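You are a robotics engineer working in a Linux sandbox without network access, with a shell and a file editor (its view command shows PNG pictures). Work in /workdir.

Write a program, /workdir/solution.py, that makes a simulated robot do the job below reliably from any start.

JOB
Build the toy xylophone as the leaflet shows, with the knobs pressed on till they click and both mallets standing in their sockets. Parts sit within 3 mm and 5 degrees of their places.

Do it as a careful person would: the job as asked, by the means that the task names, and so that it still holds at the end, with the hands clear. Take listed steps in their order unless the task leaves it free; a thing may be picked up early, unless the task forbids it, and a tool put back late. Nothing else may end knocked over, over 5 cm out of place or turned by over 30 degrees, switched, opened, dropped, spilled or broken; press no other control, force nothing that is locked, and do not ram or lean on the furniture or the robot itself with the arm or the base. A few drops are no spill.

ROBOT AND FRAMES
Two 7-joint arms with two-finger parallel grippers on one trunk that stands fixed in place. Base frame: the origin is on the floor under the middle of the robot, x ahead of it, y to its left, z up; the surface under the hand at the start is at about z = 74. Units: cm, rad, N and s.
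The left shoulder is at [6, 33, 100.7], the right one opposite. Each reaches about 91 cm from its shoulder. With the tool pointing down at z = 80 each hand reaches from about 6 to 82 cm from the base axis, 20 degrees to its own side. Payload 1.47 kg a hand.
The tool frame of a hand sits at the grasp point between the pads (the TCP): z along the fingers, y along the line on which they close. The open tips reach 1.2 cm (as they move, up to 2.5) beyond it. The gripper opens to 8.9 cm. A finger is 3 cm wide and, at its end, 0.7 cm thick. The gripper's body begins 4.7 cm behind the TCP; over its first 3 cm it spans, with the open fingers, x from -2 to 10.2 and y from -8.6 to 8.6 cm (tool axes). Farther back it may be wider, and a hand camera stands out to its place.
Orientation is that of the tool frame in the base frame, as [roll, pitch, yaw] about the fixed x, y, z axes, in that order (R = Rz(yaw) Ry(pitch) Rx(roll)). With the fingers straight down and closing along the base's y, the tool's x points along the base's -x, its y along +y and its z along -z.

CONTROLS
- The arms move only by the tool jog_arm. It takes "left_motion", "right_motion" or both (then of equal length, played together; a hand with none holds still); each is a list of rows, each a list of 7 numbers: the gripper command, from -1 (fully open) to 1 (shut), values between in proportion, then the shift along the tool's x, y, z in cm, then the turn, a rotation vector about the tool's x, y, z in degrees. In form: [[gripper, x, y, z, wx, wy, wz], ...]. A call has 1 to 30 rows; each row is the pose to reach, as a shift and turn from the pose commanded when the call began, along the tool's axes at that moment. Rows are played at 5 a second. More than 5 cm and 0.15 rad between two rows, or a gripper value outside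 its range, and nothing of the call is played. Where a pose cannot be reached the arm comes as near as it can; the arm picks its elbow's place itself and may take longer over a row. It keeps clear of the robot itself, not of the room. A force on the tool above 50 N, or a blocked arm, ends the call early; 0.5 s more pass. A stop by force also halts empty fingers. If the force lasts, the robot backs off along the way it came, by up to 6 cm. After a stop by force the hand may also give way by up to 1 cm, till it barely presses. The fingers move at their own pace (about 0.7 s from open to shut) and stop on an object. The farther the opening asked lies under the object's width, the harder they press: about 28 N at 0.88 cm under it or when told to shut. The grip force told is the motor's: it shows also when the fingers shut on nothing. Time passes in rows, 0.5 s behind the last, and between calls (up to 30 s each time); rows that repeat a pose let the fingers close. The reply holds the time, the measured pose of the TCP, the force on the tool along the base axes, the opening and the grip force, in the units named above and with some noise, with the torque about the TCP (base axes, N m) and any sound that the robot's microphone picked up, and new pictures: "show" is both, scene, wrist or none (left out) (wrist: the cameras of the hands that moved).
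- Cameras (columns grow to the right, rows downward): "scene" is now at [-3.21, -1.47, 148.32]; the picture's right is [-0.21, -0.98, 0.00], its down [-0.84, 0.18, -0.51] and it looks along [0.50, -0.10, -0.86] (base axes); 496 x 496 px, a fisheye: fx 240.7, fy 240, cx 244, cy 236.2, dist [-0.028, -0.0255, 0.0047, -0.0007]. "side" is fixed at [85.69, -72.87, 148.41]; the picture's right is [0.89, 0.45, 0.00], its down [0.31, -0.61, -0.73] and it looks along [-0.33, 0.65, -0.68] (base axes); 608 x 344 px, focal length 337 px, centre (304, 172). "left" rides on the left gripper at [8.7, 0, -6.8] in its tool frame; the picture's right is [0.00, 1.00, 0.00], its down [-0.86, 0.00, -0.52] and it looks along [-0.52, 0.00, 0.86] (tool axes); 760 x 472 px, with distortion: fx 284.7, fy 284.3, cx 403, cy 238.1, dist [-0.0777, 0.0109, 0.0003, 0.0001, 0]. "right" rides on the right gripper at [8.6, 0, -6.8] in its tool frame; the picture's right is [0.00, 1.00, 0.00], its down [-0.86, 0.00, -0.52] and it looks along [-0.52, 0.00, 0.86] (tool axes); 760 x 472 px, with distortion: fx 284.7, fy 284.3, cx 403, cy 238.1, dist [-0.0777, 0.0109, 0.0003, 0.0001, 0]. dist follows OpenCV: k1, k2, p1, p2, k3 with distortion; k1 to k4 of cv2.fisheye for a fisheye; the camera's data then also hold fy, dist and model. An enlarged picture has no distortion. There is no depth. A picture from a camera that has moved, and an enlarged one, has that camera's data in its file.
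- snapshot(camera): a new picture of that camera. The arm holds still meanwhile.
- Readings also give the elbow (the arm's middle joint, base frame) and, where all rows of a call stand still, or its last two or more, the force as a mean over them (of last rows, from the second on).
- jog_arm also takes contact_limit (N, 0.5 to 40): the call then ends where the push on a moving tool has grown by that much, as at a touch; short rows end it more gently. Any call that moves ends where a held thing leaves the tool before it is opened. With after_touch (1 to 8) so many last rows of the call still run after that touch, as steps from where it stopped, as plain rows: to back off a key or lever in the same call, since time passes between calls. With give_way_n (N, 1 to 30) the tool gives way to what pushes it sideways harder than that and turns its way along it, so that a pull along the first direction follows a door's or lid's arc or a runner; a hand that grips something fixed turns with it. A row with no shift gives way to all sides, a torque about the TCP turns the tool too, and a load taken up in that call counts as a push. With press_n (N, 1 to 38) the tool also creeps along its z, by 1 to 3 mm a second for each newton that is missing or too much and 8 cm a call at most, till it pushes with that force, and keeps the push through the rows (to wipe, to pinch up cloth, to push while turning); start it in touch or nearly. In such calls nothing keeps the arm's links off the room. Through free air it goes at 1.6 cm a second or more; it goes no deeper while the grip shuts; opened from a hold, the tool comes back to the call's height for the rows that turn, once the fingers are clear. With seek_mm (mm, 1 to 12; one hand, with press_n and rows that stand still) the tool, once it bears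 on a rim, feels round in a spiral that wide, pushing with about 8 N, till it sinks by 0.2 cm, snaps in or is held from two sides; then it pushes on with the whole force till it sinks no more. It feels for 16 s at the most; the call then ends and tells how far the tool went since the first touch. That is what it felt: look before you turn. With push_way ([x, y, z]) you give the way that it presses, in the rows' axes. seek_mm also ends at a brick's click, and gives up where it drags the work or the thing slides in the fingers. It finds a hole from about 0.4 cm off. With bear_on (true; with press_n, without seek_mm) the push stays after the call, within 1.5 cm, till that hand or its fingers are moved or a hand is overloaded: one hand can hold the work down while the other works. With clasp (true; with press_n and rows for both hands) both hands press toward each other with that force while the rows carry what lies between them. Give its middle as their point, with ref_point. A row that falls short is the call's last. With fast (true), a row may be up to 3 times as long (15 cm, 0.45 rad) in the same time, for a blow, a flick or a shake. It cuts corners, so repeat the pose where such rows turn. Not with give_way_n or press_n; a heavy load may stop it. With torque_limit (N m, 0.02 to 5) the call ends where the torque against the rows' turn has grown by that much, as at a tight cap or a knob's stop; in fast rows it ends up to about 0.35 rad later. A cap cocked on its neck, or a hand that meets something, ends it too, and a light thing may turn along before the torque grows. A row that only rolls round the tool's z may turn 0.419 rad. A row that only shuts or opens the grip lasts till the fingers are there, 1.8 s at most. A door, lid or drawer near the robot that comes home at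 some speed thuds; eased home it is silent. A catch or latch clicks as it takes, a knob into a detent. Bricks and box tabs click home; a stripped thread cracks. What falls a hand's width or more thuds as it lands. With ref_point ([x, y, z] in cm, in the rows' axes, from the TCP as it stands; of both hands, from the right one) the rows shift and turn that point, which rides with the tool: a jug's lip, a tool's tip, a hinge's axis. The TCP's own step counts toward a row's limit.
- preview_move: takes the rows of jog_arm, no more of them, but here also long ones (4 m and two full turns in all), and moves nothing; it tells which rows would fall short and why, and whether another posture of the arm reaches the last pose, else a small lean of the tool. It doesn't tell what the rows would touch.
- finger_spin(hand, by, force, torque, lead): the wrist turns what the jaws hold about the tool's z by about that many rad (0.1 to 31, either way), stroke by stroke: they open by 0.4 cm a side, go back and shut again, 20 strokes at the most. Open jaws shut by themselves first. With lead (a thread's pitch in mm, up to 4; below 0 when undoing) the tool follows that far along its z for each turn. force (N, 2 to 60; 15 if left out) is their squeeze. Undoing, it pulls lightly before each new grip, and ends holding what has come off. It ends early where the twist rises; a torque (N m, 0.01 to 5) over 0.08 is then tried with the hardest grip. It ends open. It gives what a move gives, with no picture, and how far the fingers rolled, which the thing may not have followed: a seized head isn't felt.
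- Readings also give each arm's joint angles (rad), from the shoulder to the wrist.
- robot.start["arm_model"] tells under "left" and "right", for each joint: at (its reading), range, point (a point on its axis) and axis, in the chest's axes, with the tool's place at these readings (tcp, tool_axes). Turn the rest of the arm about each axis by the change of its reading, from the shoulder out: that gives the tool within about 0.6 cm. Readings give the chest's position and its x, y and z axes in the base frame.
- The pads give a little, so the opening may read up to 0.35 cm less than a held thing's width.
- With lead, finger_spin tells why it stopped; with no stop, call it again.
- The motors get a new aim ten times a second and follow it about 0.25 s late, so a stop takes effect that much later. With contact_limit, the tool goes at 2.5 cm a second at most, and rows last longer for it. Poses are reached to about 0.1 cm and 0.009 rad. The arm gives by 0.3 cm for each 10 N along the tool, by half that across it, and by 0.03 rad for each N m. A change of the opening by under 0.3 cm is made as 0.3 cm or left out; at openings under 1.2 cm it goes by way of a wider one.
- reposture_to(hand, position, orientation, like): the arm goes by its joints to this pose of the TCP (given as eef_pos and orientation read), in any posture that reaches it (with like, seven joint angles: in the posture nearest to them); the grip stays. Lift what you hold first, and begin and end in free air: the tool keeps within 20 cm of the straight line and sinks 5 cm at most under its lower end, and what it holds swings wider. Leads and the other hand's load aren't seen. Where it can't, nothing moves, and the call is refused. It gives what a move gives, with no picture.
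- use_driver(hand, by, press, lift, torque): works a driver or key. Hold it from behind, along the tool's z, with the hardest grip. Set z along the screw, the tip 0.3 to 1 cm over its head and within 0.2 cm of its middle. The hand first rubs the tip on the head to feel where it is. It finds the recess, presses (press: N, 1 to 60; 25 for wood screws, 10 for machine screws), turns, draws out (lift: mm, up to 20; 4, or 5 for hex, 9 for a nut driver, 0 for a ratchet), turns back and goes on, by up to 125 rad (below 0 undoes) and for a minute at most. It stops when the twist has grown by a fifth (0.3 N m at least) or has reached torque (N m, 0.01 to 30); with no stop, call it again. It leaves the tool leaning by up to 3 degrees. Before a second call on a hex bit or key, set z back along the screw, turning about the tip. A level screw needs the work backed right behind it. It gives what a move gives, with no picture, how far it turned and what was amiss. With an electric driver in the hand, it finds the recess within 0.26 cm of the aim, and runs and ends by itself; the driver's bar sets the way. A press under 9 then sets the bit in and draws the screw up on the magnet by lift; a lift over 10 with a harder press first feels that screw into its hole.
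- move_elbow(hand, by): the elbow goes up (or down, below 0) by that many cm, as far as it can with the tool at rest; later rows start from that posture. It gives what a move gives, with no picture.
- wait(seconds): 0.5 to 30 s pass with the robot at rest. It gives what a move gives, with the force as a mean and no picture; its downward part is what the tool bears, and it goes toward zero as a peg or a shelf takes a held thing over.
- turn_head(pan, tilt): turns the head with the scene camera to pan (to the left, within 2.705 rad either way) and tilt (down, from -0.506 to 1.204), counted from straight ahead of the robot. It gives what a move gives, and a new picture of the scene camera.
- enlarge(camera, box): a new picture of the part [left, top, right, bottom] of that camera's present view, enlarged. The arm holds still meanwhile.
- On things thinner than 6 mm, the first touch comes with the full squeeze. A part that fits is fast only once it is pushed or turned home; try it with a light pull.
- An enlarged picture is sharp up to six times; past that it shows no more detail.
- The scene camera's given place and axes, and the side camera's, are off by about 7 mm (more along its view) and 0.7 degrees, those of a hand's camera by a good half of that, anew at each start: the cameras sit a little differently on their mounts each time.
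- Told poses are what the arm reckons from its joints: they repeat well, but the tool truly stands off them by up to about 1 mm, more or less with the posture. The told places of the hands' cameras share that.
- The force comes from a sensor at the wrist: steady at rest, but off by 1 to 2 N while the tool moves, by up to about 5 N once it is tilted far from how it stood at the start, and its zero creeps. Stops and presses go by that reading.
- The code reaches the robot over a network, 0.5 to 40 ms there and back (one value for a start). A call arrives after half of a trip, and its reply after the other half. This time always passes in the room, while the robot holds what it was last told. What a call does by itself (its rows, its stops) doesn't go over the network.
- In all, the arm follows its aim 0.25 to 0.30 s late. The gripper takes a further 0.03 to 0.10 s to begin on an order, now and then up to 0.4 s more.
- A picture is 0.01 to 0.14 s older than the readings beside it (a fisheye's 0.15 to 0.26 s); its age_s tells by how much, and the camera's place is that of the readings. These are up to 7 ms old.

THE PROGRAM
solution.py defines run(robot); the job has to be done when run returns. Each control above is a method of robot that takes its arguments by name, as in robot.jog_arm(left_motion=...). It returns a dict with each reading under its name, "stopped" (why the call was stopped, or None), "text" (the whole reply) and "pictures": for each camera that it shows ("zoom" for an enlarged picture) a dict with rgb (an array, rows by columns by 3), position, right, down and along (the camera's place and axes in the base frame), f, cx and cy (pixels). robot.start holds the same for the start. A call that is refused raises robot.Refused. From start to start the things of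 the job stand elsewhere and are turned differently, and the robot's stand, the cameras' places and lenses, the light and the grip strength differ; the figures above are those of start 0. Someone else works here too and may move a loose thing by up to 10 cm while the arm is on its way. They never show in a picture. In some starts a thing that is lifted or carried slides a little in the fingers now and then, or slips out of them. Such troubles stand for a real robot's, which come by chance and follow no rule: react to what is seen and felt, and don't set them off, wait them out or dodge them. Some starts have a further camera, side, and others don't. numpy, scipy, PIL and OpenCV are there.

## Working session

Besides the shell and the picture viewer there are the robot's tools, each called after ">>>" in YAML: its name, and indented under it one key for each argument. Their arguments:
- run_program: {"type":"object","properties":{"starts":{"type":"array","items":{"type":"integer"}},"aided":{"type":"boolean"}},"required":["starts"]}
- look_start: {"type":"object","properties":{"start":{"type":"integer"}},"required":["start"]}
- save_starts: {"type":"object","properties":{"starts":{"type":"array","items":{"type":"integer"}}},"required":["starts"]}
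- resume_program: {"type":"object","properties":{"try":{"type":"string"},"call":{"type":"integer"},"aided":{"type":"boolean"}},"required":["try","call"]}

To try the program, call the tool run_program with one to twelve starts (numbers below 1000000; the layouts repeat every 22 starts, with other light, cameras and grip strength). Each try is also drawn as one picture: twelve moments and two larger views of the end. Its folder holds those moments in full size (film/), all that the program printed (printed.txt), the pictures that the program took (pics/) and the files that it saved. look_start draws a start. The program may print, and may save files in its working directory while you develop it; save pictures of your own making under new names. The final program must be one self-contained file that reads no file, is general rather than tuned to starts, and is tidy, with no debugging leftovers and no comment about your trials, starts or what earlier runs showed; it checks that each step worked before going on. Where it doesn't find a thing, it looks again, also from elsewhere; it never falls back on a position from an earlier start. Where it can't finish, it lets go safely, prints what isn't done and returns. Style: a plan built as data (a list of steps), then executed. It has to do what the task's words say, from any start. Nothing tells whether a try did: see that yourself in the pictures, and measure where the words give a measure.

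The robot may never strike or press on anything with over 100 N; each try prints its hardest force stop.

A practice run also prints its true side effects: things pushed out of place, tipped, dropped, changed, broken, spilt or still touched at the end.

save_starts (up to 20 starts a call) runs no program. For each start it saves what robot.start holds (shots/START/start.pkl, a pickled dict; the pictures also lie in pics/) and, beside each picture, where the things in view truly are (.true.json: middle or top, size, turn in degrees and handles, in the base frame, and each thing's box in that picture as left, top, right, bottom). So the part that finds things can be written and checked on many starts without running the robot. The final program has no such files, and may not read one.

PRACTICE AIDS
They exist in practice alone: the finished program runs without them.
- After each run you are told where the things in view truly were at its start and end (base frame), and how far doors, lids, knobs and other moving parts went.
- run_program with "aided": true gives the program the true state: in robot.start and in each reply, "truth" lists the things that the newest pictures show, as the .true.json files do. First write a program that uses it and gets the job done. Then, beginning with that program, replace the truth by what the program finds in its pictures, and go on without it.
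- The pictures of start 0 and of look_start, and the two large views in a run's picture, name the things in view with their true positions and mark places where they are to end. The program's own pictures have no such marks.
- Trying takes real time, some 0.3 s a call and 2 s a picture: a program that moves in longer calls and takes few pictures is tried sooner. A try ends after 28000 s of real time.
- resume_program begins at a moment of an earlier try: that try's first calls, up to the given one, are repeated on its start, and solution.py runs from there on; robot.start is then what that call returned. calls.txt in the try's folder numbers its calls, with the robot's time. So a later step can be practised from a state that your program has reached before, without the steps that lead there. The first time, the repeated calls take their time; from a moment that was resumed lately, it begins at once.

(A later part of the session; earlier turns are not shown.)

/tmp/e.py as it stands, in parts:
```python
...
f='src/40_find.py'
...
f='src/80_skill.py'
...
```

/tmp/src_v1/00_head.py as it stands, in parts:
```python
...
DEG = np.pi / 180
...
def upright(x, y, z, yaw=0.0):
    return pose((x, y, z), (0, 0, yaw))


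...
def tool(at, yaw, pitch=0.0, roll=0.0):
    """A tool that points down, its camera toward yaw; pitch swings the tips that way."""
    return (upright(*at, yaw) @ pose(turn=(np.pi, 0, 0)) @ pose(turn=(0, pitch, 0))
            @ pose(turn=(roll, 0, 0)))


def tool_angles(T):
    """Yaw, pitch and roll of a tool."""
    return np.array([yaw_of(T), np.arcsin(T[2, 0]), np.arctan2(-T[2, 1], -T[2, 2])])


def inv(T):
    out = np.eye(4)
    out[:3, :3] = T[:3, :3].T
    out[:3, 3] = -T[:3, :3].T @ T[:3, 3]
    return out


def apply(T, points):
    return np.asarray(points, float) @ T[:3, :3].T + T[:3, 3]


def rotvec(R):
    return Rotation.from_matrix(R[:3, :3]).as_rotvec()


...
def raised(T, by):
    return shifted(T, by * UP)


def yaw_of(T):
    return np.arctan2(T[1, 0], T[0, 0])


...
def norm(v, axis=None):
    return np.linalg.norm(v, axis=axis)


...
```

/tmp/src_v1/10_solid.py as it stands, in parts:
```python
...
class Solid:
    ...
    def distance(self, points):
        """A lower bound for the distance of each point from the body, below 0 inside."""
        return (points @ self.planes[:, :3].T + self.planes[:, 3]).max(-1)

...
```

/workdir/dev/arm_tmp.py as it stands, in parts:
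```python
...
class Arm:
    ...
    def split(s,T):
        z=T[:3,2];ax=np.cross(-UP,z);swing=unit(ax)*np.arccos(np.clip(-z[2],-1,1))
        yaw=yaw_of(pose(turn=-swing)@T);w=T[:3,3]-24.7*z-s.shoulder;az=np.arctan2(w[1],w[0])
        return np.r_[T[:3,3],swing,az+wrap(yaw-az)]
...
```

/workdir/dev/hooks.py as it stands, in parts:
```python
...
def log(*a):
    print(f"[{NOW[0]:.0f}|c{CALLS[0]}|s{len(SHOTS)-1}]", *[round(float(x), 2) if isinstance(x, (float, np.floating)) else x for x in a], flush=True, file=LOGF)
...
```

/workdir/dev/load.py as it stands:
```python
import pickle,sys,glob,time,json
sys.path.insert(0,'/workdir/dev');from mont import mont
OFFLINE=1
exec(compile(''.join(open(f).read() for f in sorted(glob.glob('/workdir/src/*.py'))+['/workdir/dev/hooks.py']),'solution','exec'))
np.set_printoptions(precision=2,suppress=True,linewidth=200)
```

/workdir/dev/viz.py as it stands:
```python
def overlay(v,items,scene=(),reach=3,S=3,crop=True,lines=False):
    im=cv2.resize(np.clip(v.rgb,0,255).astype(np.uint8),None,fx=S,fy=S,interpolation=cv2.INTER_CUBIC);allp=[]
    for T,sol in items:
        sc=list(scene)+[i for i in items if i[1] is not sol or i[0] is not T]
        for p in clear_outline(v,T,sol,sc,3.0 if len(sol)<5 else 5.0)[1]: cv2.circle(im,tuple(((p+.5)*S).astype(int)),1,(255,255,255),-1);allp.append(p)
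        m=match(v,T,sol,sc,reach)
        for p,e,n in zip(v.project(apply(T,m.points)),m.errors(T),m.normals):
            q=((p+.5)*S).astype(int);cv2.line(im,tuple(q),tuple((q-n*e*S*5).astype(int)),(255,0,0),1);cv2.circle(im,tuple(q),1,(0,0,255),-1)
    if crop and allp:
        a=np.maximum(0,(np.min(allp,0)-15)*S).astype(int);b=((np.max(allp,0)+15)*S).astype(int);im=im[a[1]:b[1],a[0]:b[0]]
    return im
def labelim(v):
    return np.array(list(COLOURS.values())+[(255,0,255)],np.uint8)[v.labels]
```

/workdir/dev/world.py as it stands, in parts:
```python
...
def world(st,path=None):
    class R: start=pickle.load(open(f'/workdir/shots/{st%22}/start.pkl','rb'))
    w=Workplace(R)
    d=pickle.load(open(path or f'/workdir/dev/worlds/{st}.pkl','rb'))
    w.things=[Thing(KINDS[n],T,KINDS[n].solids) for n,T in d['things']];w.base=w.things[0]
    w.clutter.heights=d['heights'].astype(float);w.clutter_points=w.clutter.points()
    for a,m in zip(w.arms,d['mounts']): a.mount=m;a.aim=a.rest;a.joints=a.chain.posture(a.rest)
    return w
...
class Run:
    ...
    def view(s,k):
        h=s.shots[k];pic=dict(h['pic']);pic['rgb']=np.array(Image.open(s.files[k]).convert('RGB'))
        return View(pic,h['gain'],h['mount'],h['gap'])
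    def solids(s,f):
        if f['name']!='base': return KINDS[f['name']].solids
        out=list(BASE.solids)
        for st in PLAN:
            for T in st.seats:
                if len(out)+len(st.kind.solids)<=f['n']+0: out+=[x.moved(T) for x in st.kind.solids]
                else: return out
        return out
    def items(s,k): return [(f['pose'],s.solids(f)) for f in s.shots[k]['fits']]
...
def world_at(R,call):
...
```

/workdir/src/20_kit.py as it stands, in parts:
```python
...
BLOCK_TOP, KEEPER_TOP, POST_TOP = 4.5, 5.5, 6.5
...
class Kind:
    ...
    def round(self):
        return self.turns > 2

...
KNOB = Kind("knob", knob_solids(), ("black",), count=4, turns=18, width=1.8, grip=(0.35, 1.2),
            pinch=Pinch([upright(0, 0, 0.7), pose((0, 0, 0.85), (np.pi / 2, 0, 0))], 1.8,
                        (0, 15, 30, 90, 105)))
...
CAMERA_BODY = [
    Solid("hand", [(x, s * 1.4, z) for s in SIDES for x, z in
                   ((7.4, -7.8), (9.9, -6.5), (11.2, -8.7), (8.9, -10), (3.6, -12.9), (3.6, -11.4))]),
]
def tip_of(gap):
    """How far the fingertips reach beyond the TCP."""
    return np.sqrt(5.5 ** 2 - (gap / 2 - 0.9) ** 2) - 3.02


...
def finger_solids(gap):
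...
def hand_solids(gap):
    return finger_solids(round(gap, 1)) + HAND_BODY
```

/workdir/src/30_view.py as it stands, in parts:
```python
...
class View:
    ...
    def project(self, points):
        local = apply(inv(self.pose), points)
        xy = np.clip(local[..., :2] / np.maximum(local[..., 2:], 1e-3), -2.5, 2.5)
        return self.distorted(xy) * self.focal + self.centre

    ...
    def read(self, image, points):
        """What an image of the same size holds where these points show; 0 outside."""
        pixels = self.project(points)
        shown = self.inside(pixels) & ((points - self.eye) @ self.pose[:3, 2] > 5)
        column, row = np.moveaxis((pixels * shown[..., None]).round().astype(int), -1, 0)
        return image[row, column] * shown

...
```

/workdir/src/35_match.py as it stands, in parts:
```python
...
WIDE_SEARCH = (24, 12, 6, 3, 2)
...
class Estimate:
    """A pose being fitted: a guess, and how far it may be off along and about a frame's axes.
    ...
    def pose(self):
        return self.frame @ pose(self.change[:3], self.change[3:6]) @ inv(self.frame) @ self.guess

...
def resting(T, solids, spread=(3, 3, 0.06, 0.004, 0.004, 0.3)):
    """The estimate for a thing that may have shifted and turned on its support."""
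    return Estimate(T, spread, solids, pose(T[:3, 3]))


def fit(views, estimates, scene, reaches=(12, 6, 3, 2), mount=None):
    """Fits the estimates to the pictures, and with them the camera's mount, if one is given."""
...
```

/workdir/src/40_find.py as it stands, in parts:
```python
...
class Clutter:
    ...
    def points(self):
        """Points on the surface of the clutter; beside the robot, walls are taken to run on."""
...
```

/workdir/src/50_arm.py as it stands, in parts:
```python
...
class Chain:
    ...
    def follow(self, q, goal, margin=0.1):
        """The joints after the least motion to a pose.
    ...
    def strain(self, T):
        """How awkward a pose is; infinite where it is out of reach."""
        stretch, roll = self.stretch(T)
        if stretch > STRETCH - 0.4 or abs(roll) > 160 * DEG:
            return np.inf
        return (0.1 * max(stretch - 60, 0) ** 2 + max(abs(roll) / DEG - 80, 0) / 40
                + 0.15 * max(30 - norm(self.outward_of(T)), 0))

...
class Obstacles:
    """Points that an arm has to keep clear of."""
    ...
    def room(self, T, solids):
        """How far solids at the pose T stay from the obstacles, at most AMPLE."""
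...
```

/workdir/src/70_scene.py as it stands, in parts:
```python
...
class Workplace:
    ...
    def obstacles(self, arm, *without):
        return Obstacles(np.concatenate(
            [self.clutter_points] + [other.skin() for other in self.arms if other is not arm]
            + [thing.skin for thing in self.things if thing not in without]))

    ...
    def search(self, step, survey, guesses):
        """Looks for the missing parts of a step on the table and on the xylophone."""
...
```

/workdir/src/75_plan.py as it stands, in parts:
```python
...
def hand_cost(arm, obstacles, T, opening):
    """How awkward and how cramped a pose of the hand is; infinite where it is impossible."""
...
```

```bash
cd /workdir && cat > /tmp/a.py <<'E'
exec(open('/workdir/dev/world.py').read())
import re
for s in (35,26,33,40,28):
    R=Run(f'016_start{s}');out=[]
    for l in open(R.path+'/log.txt'):
        if ']  seated' in l:
            k=int(re.search(r'\|s(\d+)',l).group(1));f=R.shots[k]['fits']
            if f[0]['name'] not in('rail','keeper strip'): continue
            v=R.view(k);res=[]
            for lean in (0.02,0.06):
                p=resting(f[0]['guess'],R.solids(f[0]),(.5,.5,.3 if lean<.03 else .6,lean,lean,.05));b=Estimate(f[1]['guess'],f[1]['spread'][:6],R.solids(f[1]),f[1]['frame'])
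                fit([v],[p,b],[],WIDE_SEARCH)
                d=inv(b.pose@inv(f[1]['guess'])@f[0]['guess'])@p.pose
                res.append(f"{p.share:.2f} ends {apply(d,[(-12.8,0,0),(12.8,0,0)])[:,2]} roll {rotvec(d)[0]/DEG:.1f} dbt {p.doubt[2]:.2f}")
            print(s,k,f[0]['name'][:4],*res,sep=' | ')
E
python3 /tmp/a.py
```

```text
35 | 24 | rail | 0.92 ends [0.06 0.16] roll 0.0 dbt 0.15 | 0.93 ends [0.07 0.22] roll 0.0 dbt 0.18
35 | 35 | rail | 0.91 ends [-0.12  0.02] roll 0.1 dbt 0.20 | 0.92 ends [-0.19  0.44] roll 0.3 dbt 0.22
35 | 80 | keep | 0.96 ends [ 0.32 -0.24] roll -0.0 dbt 0.25 | 0.94 ends [ 1.2  -0.27] roll -0.1 dbt 0.18
35 | 85 | keep | 0.98 ends [ 0.   -0.12] roll -0.0 dbt 0.14 | 0.98 ends [ 0.05 -0.17] roll -0.1 dbt 0.16
26 | 20 | rail | 0.94 ends [0.07 0.15] roll -0.1 dbt 0.13 | 0.94 ends [0.07 0.19] roll -0.2 dbt 0.15
26 | 25 | rail | 0.87 ends [-0.07  0.03] roll 0.3 dbt 0.26 | 0.85 ends [-0.13  0.05] roll 0.4 dbt 0.17
26 | 85 | keep | 0.98 ends [ 0.01 -0.  ] roll 0.1 dbt 0.13 | 0.98 ends [ 0.02 -0.01] roll 0.1 dbt 0.14
26 | 94 | keep | 0.98 ends [-0.05 -0.13] roll -0.1 dbt 0.14 | 0.98 ends [-0.05 -0.18] roll -0.2 dbt 0.16
33 | 20 | rail | 0.96 ends [0.08 0.22] roll 0.2 dbt 0.12 | 0.96 ends [0.09 0.27] roll 0.2 dbt 0.13
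33 | 25 | rail | 0.89 ends [-0.02  0.12] roll 0.2 dbt 0.16 | 0.89 ends [-0.02  0.25] roll 0.3 dbt 0.20
33 | 85 | keep | 0.98 ends [ 0.04 -0.01] roll -0.0 dbt 0.12 | 0.98 ends [ 0.04 -0.02] roll 0.0 dbt 0.13
33 | 91 | keep | 0.97 ends [ 0.06 -0.16] roll -0.0 dbt 0.18 | 0.98 ends [ 0.12 -0.21] roll 0.1 dbt 0.22
40 | 20 | rail | 0.97 ends [0.04 0.18] roll 0.2 dbt 0.15 | 0.97 ends [0.05 0.26] roll 0.2 dbt 0.19
40 | 25 | rail | 0.89 ends [-0.    0.22] roll -0.2 dbt 0.16 | 0.89 ends [-0.03  0.33] roll -0.3 dbt 0.18
40 | 71 | keep | 0.98 ends [ 0.04 -0.09] roll -0.0 dbt 0.12 | 0.98 ends [ 0.05 -0.1 ] roll -0.3 dbt 0.14
40 | 76 | keep | 0.96 ends [-0.2  -0.02] roll 0.0 dbt 0.27 | 0.96 ends [-0.46  0.01] roll 0.0 dbt 0.45
28 | 20 | rail | 0.96 ends [0.07 0.19] roll 0.1 dbt 0.16 | 0.96 ends [0.07 0.35] roll 0.2 dbt 0.19
28 | 26 | rail | 0.93 ends [0.04 0.15] roll 0.2 dbt 0.16 | 0.92 ends [0.06 0.24] roll 0.3 dbt 0.18
28 | 73 | keep | 0.98 ends [ 0.06 -0.09] roll 0.0 dbt 0.14 | 0.98 ends [ 0.04 -0.14] roll -0.0 dbt 0.16
28 | 78 | keep | 0.97 ends [-0.02 -0.2 ] roll 0.1 dbt 0.14 | 0.97 ends [-0.02 -0.27] roll 0.1 dbt 0.16
```

```bash
cd /workdir && for k in mallet knob bar; do echo "== $k"; for s in 26 27 28 30 31 32 33 34 35 37 40 42; do awk -v K=$k '/MOVE/{on=index($0,K)>0; if(on) printf " |"} / lower /{if(on && !(K=="bar" && $3==0.95)) printf " %s", $3} / tap /{if(on) printf " t%s", $4} END{print ""}' runs/016_start$s/log.txt | sed 's/| | | | | | | |/.../'; done; done; grep -h -B12 -A4 "no hand gets" runs/016_start28/log.txt runs/016_start40/log.txt | cut -c1-150
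```

```text
== mallet
 | -0.03 | -0.3
 | -0.3 | -0.3
 | -0.3 | -0.3
 | -0.3 | -0.11
 | -0.1 | -0.06
 | -0.3 | -0.11

 | -0.3 | -0.09
 | 2.2 2.48 2.25 -0.3 | 2.28 -0.3
 | -0.06 | 0.01
 | -0.16 | -0.09
 | -0.3 | -0.3
== knob
 | 0.25 t0.25 | 0.25 t0.24 | 0.5 t0.26 | | 0.31 t0.23
 | 0.25 t0.19 | 0.37 t0.2 | 0.68 0.25 t0.2 | 0.25 t0.22
 | 0.51 t0.2 | 0.25 t0.19 | 0.25 t0.19 | 0.6 0.53 t0.22
 | 0.25 t0.17 | 0.47 t0.18 | | | 0.62 0.66 0.67 0.47 t0.22 | | | | 0.6 0.25 t0.23
 | 0.51 t0.24 | 0.65 0.25 t0.25 | 0.25 t0.28 | 0.6 0.63 0.7 0.6 | 0.54 t0.27
 | | | | 0.25 t0.23 | 0.61 0.54 t0.23 | 0.45 t0.24 | 0.74 0.25 t0.23
 | 0.48 t0.21 | 0.55 0.25 t0.2 | | | 0.63 0.25 t0.21 ... |
 | 0.25 t0.24 | 0.25 t0.3 | 0.62 0.55 t0.28 | 0.63 0.25 t0.29
 | 1.7 1.7 1.7 0.25 t0.29 | 0.6 0.54 t0.27 | 0.25 t0.31 | 0.25 t0.32
 | 0.59 0.56 0.97 0.25 t0.22 | 0.49 t0.21 | 0.25 t0.22 | | | | 0.57 0.56 0.62 0.25 t0.21
 | 0.68 0.81 0.98 0.25 t0.2 | 0.25 t0.22 | 0.59 0.54 t0.21 | 0.7 0.25 t0.18
 | 0.6 0.54 t0.24 | 0.25 t0.24 | 0.52 t0.22 | 0.54 t0.24
== bar
 ... |
 ... |
 ... |
 ... |
 ... | |
 ... | | | |
 ... |
 ... | |
 ...
 ... |
 ... |
 ... | | |
[753|c388|s96]    misfit 0.05 height 3.99
[755|c390|s97]   base 0.88 [-0.01 -0.    0.08]
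[755|c390|s97]  held 0.78 [ 0.03  0.03 -0.04  0.    0.03 -0.  ] true 
[755|c390|s97]    misfit 0.02 height 1.73
[758|c392|s97]  lower 0.6 [-0.3  0.3  0.1]
[760|c394|s98]   base 0.88 [0.01 0.01 0.07]
[760|c394|s98]  held 0.74 [ 0.03  0.03 -0.04 -0.    0.03 -0.01] true 
[760|c394|s98]    misfit 0.05 height 1.67
[762|c396|s99]   base 0.88 [-0.01 -0.    0.08]
[762|c396|s99]  held 0.71 [ 0.03  0.03 -0.04 -0.    0.02  0.  ] true 
[762|c396|s99]    misfit 0.08 height 1.67
[766|c398|s99]  lower 0.53 [-0.3  0.3  0.3]
[768|c400|s99] TROUBLE no hand gets over the knob
[790|c411|s104]   swing left 1 [ 0.61 -0.15  0.06  2.23 -0.5   0.7   1.  ] [ 49.04   5.   101.77]
[815|c423|s109] stock ['knob'] base 0.91 []
[815|c423|s109]  leads 0.80@[ 57. -19.  81.] 0.77@[ 57. -19.  81.] 0.74@[ 57. -19.  81.] 0.36@[ 63. -63.  78.] 0.30@[ 53. -63.  78.] 0.22@[22. 35. 79.
[830|c425|s110]   care 0.6
--
[737|c399|s103]    misfit 0.02 height 4.15
[740|c401|s104]   base 0.83 [-0.   -0.01 -0.03]
[740|c401|s104]  held 0.71 [ 0.04 -0.05 -0.02 -0.    0.11  0.03] true 
[740|c401|s104]    misfit 0.01 height 1.65
[743|c403|s104]  lower 0.7 [ 0.1 -0.1 -0.2]
[745|c405|s105]   base 0.81 [ 0.   -0.01 -0.03]
[745|c405|s105]  held 0.77 [ 0.03 -0.04 -0.03  0.    0.11  0.03] true 
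[745|c405|s105]    misfit 0.03 height 1.62
[746|c407|s106]   base 0.8 [-0.01  0.01 -0.02]
[746|c407|s106]  held 0.71 [ 0.03 -0.05 -0.02 -0.    0.12  0.04] true 
[746|c407|s106]    misfit 0.02 height 1.71
[750|c409|s106]  lower 0.25 [-0.1 -0.2  0.2]
[752|c411|s106] TROUBLE no hand gets over the knob
[801|c435|s116] stock ['knob'] base 0.85 []
[801|c435|s116]  leads 0.84@[ 64. -15.  81.] 0.84@[ 64. -15.  81.] 0.83@[ 64. -15.  81.] 0.49@[ 63. -58.  78.] 0.30@[ 53. -52.  78.] 0.29@[ 53. -59.  
[833|c445|s120]   base 0.78 [-0.07 -0.09  0.03]
[833|c445|s120]  study [ 63.96 -14.96  80.61] merit 0.87 [ 63.86 -15.05  80.64] tilt 0.0 yaw -70.69 tidy False 
```

```bash
cd /workdir && cat > /tmp/a.py <<'E'
exec(open('/workdir/dev/world.py').read())
for name,k,call in (('016_start28',99,400),('016_start40',106,411)):
    R=Run(name);w=world_at(R,call);h=R.shots[k];arm=w.arms[h['side']=='right']
    print([l for l in open(R.path+'/log.txt') if 'MOVE' in l and int(l.split('|c')[1].split('|')[0])<call][-1])
    arm.aim=raised(h['aim'],2.3);arm.joints=arm.chain.follow(h['q'],arm.aim);arm.gap=0;arm.opening=0
    kn=[f for f in h['fits'] if f['name']=='knob'][0]['pose'];w.base.pose=upright(*[f for f in h['fits'] if f['name']=='base'][0]['pose'][:2,3],74,yaw_of(w.base.pose))
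    print('aim',arm.aim[:3,3],tool_angles(arm.aim)/DEG,arm.joints,'knob',kn[:3,3])
    loose=[t for t in w.things if t.kind is KNOB];print([t.place for t in loose])
    m=min(loose,key=lambda t:norm(t.place[:2]-np.array(eval([l for l in open(R.path+'/log.txt') if 'MOVE' in l and int(l.split('|c')[1].split('|')[0])<call][-1].split()[-2]))))
    m.pose=upright(*kn[:2,3],74+KEEPER_TOP)
    place=m.pose[:3,3]+(0,0,1.7+tip_of(0))
    for a in w.arms:
        ob=w.obstacles(a,m)
        for yaw in np.arange(-180,180,30):
            T=tool(place,yaw*DEG);print(a.side[0],yaw,round(hand_cost(a,ob,T,0.),1),round(a.chain.strain(T),1),round(ob.room(T,hand_solids(0.)+CAMERA_BODY),2),end=' ; ')
        print()
E
python3 /tmp/a.py
```

```text
[733|c378|s93] MOVE knob l c4 p10 o-0 s0.35 48,35 >57,-19

aim [ 56.59 -18.75  86.6 ] [-47.07  10.1    0.07] [ 0.65  0.9   0.25  1.07 -0.22  1.02  0.07] knob [ 56.71 -18.98  81.26]
[array([47.76, 34.62, 74.85])]
l -180 inf inf 0.7 ; l -150 inf inf 0.7 ; l -120 inf inf 0.7 ; l -90 inf inf 0.7 ; l -60 inf inf 0.7 ; l -30 inf inf 0.7 ; l 0 inf inf 0.7 ; l 30 inf inf 0.7 ; l 60 inf inf 0.7 ; l 90 inf inf 0.7 ; l 120 inf inf 0.7 ; l 150 inf inf 0.7 ; 
r -180 inf inf -2.96 ; r -150 inf inf -2.89 ; r -120 inf 1.4 -2.87 ; r -90 inf 0.6 -3.05 ; r -60 inf 0.0 -2.8 ; r -30 inf 0.0 -2.8 ; r 0 inf 0.0 -3.23 ; r 30 inf 0.0 -2.8 ; r 60 inf 0.0 -3.13 ; r 90 inf 0.0 -2.8 ; r 120 inf 0.6 -2.8 ; r 150 inf 1.4 -2.8 ; 
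[716|c389|s100] MOVE knob l c9 p40 o-1 91,37 >64,-15

aim [ 63.45 -14.63  86.71] [-36.33  39.9    0.12] [ 0.74  0.72 -0.06  1.63 -0.09  0.1   0.16] knob [ 63.92 -15.    81.18]
[array([90.83, 36.68, 74.85])]
l -180 inf inf 0.7 ; l -150 inf inf 0.7 ; l -120 inf inf 0.7 ; l -90 inf inf 0.7 ; l -60 inf inf 0.7 ; l -30 inf inf 0.7 ; l 0 inf inf 0.7 ; l 30 inf inf 0.7 ; l 60 inf inf 0.7 ; l 90 inf inf 0.7 ; l 120 inf inf 0.7 ; l 150 inf inf 0.7 ; 
r -180 inf inf -3.6 ; r -150 inf inf -3.53 ; r -120 inf 1.4 -3.38 ; r -90 inf 0.7 -3.33 ; r -60 inf 0.0 -3.47 ; r -30 inf 0.0 -3.32 ; r 0 inf 0.0 -3.37 ; r 30 inf 0.0 -3.53 ; r 60 inf 0.0 -3.2 ; r 90 inf 0.0 -3.56 ; r 120 inf 0.6 -3.24 ; r 150 inf 1.3 -3.29 ; 
```

```bash
cd /workdir && grep -n -A200 "MOVE knob" runs/016_start33/log.txt | grep -v " press \|base 0\|misfit\|  held" | cut -c1-230 | tail -62 | head -48
```

```text
268-[1062|c529|s162]   care 0.6
270-[1087|c536|s165]  study [46.03 26.8  74.85] merit 0.95 [46.11 26.77 74.91] tilt 90.0 yaw -44.41 tidy False 
271:[1087|c536|s165] MOVE knob l c8 p90 o-2 r-63 46,27 LAY >70,24
272-[1111|c539|s166]  at pick 0.78 [ 0.08 -0.1  -0.01 -0.    0.   -0.21] [0.04 0.04] wide 0.78
273-[1115|c541|s166]  gap 2.58 [0.1 0.3 1. ]
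274-[1117|c543|s166] TROUBLE the fingers did not get hold of the knob
276-[1162|c566|s176]  leads 0.92@[46. 27. 75.] 0.80@[46. 27. 75.] 0.50@[ 71. -64.  76.] 0.32@[ 64. -48.  80.] 0.24@[23.  3. 81.] 0.00@[ 54. -53.  79.] 0.00@[47. -3. 80.]
277-[1162|c566|s176]   care 0.6
279-[1190|c573|s179]  study [46.05 26.73 74.91] merit 0.94 [46.1  26.78 74.91] tilt 90.0 yaw -43.28 tidy False 
280:[1190|c573|s179] MOVE knob l c9 p90 o-2 r-63 45,27 LAY >65,36
281-[1208|c576|s180]  at pick 0.8 [ 0.1  -0.13 -0.01  0.    0.   -1.45] [0.04 0.04] wide 0.8
282-[1211|c578|s180]  gap 2.58 [0.1 0.  1. ]
283-[1214|c580|s180] TROUBLE the fingers did not get hold of the knob
285-[1259|c603|s190]  leads 0.80@[46. 27. 75.] 0.45@[ 71. -64.  76.] 0.33@[ 63. -54.  78.] 0.32@[ 63. -47.  79.] 0.26@[ 63. -47.  80.] 0.19@[23. -0. 82.] 0.18@[ 53. -48.  78.] 0.05@[ 53. -54.  78.]
286-[1259|c603|s190]   care 0.6
288-[1289|c610|s193]  study [46.   26.78 74.85] merit 0.95 [46.09 26.77 74.91] tilt 90.0 yaw -45.08 tidy False 
289:[1289|c610|s193] MOVE knob l c8 p90 o-2 r-63 45,27 LAY >70,24
290-[1315|c613|s194]  at pick 0.8 [ 0.05 -0.12 -0.01  0.    0.    0.06] [0.04 0.04] wide 0.8
291-[1319|c615|s194]  gap 2.58 [ 0.9 -0.3  0.1]
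292-[1321|c617|s194] TROUBLE the fingers did not get hold of the knob
294-[1368|c640|s204]  leads 0.73@[46. 27. 75.] 0.65@[46. 27. 75.] 0.43@[ 63. -48.  78.] 0.43@[ 71. -63.  76.] 0.40@[ 53. -42.  79.] 0.33@[ 53. -42.  78.] 0.27@[ 63. -54.  78.] 0.21@[ 82. -62.  78.]
295-[1368|c640|s204]   care 0.6
297-[1397|c647|s207]  study [46.02 26.72 74.91] merit 0.93 [46.11 26.76 74.91] tilt 90.0 yaw -45.05 tidy False 
298:[1397|c647|s207] MOVE knob l c9 p90 o-2 r-63 46,27 LAY >70,24
299-[1423|c650|s208]  at pick 0.85 [ 0.05 -0.11 -0.01  0.    0.    0.05] [0.04 0.04] wide 0.85
300-[1427|c652|s208]  gap 2.58 [ 0.5 -0.3  0.7]
301-[1429|c654|s208] TROUBLE the fingers did not get hold of the knob
303-[1474|c677|s218]  leads 0.81@[46. 27. 75.] 0.75@[46. 27. 75.] 0.48@[ 71. -64.  76.] 0.26@[ 83. -63.  78.] 0.20@[ 63. -54.  76.] 0.20@[23. -2. 82.] 0.14@[ 63. -48.  78.] 0.03@[ 53. -54.  78.]
304-[1474|c677|s218]   care 0.6
306-[1500|c684|s221]  study [46.03 26.8  74.85] merit 0.94 [46.09 26.76 74.91] tilt 90.0 yaw -44.92 tidy False 
307:[1500|c684|s221] MOVE knob l c10 p90 o-2 r-63 45,27 LAY >70,24
308-[1525|c687|s222]  at pick 0.78 [ 0.04 -0.12 -0.01  0.    0.    0.25] [0.04 0.04] wide 0.78
309-[1529|c689|s222]  gap 2.58 [0.8 0.1 0.7]
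310-[1531|c691|s222] TROUBLE the fingers did not get hold of the knob
312-[1575|c714|s232]  leads 0.92@[46. 27. 75.] 0.80@[46. 27. 75.] 0.49@[ 71. -64.  76.] 0.34@[ 64. -48.  80.] 0.27@[23.  1. 81.] 0.00@[47. -3. 80.]
313-[1575|c714|s232]   care 0.6
315-[1603|c721|s235]  study [46.05 26.74 74.91] merit 0.94 [46.1  26.76 74.91] tilt 90.0 yaw -44.58 tidy False 
316:[1603|c721|s235] MOVE knob l c9 p90 o-2 r-63 45,27 LAY >70,24
317-[1630|c724|s236]  at pick 0.8 [ 0.08 -0.11 -0.01  0.    0.   -0.47] [0.04 0.04] wide 0.8
318-[1634|c726|s236]  gap 2.58 [ 1.2 -0.5 -0.1]
319-[1636|c728|s236] TROUBLE the fingers did not get hold of the knob
321-[1681|c751|s246]  leads 0.81@[46. 27. 75.] 0.40@[ 71. -63.  76.] 0.37@[ 63. -47.  79.] 0.29@[ 63. -48.  78.] 0.28@[ 63. -54.  77.] 0.19@[ 63. -47.  80.] 0.17@[22. -0. 81.] 0.14@[ 53. -54.  78.]
322-[1681|c751|s246]   care 0.6
324-[1710|c758|s249]  study [45.96 26.8  75.19] merit 0.94 [46.09 26.77 74.91] tilt 90.0 yaw -44.74 tidy False 
325:[1710|c758|s249] MOVE knob l c10 p90 o-2 r-63 45,27 LAY >70,24
326-[1734|c761|s250]  at pick 0.8 [ 0.06 -0.1  -0.01  0.    0.   -0.26] [0.04 0.04] wide 0.8
327-[1738|c763|s250]  gap 2.58 [ 1.  -0.6  0.2]
328-[1740|c765|s250] TROUBLE the fingers did not get hold of the knob
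```

```bash
cd /workdir && sed -n '540,544p' runs/016_start33/calls.txt | cut -c1-700; cat > /tmp/a.py <<'E'
exec(open('/workdir/dev/world.py').read())
R=Run('016_start33');w=world_at(R,536)
k=166
h=R.shots[k];print(h['aim'][:3,3],tool_angles(h['aim'])/DEG,h['q'])
kn=[t for t in w.things if t.kind is KNOB][0]
hov=h['aim'];pick=raised(hov,-6)
v=R.view(k)
im=overlay(v,R.items(k)+[(w.base.pose,w.base.solids)],S=2,crop=False)
for s in finger_solids(2.6):
    p=v.project(apply(pick,s.points))*2+1
    cv2.polylines(im,[cv2.convexHull(p.astype(np.int32))],True,(255,255,0),1)
Image.fromarray(im).save('/workdir/dev/a.png')
print('lowest',min(apply(pick,s.points)[:,2].min() for s in finger_solids(2.6)))
ob=w.obstacles(w.arms[0],kn)
for s in hand_solids(2.6)+CAMERA_BODY:
    d=s.distance(apply(inv(pick),ob.points));print(s.material,round(d.min(),2),ob.points[d.argmin()])
ob=Obstacles(kn.skin)
print('knob',ob.room(pick,finger_solids(2.6)))
E
python3 /tmp/a.py
```

```text
540 1112.3 s jog_arm
541 1114.9 s jog_arm
542 1115.8 s jog_arm
543 1117.3 s jog_arm
544 1120.4 s jog_arm
[46.43 26.45 82.89] [-44.41   0.    -0.  ] [ 0.17  0.03 -0.01  2.45 -0.    0.66 -0.61]
lowest 74.42049278866553
finger 0.24 [46.87 24.54 74.3 ]
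finger 0.28 [45.96 23.79 75.6 ]
hand 1.52 [47.64 23.3  77.26]
finger 1.45 [48.57 24.42 74.3 ]
finger 1.86 [48.57 24.42 74.3 ]
hand 2.08 [48.4  23.28 76.84]
hand 0.91 [47.61 22.81 80.74]
hand 6.07 [47.64 23.3  79.  ]
hand 10.72 [48.1  22.11 81.17]
hand 1.93 [56.45 21.27 81.09]
knob 0.42240926451637084
```

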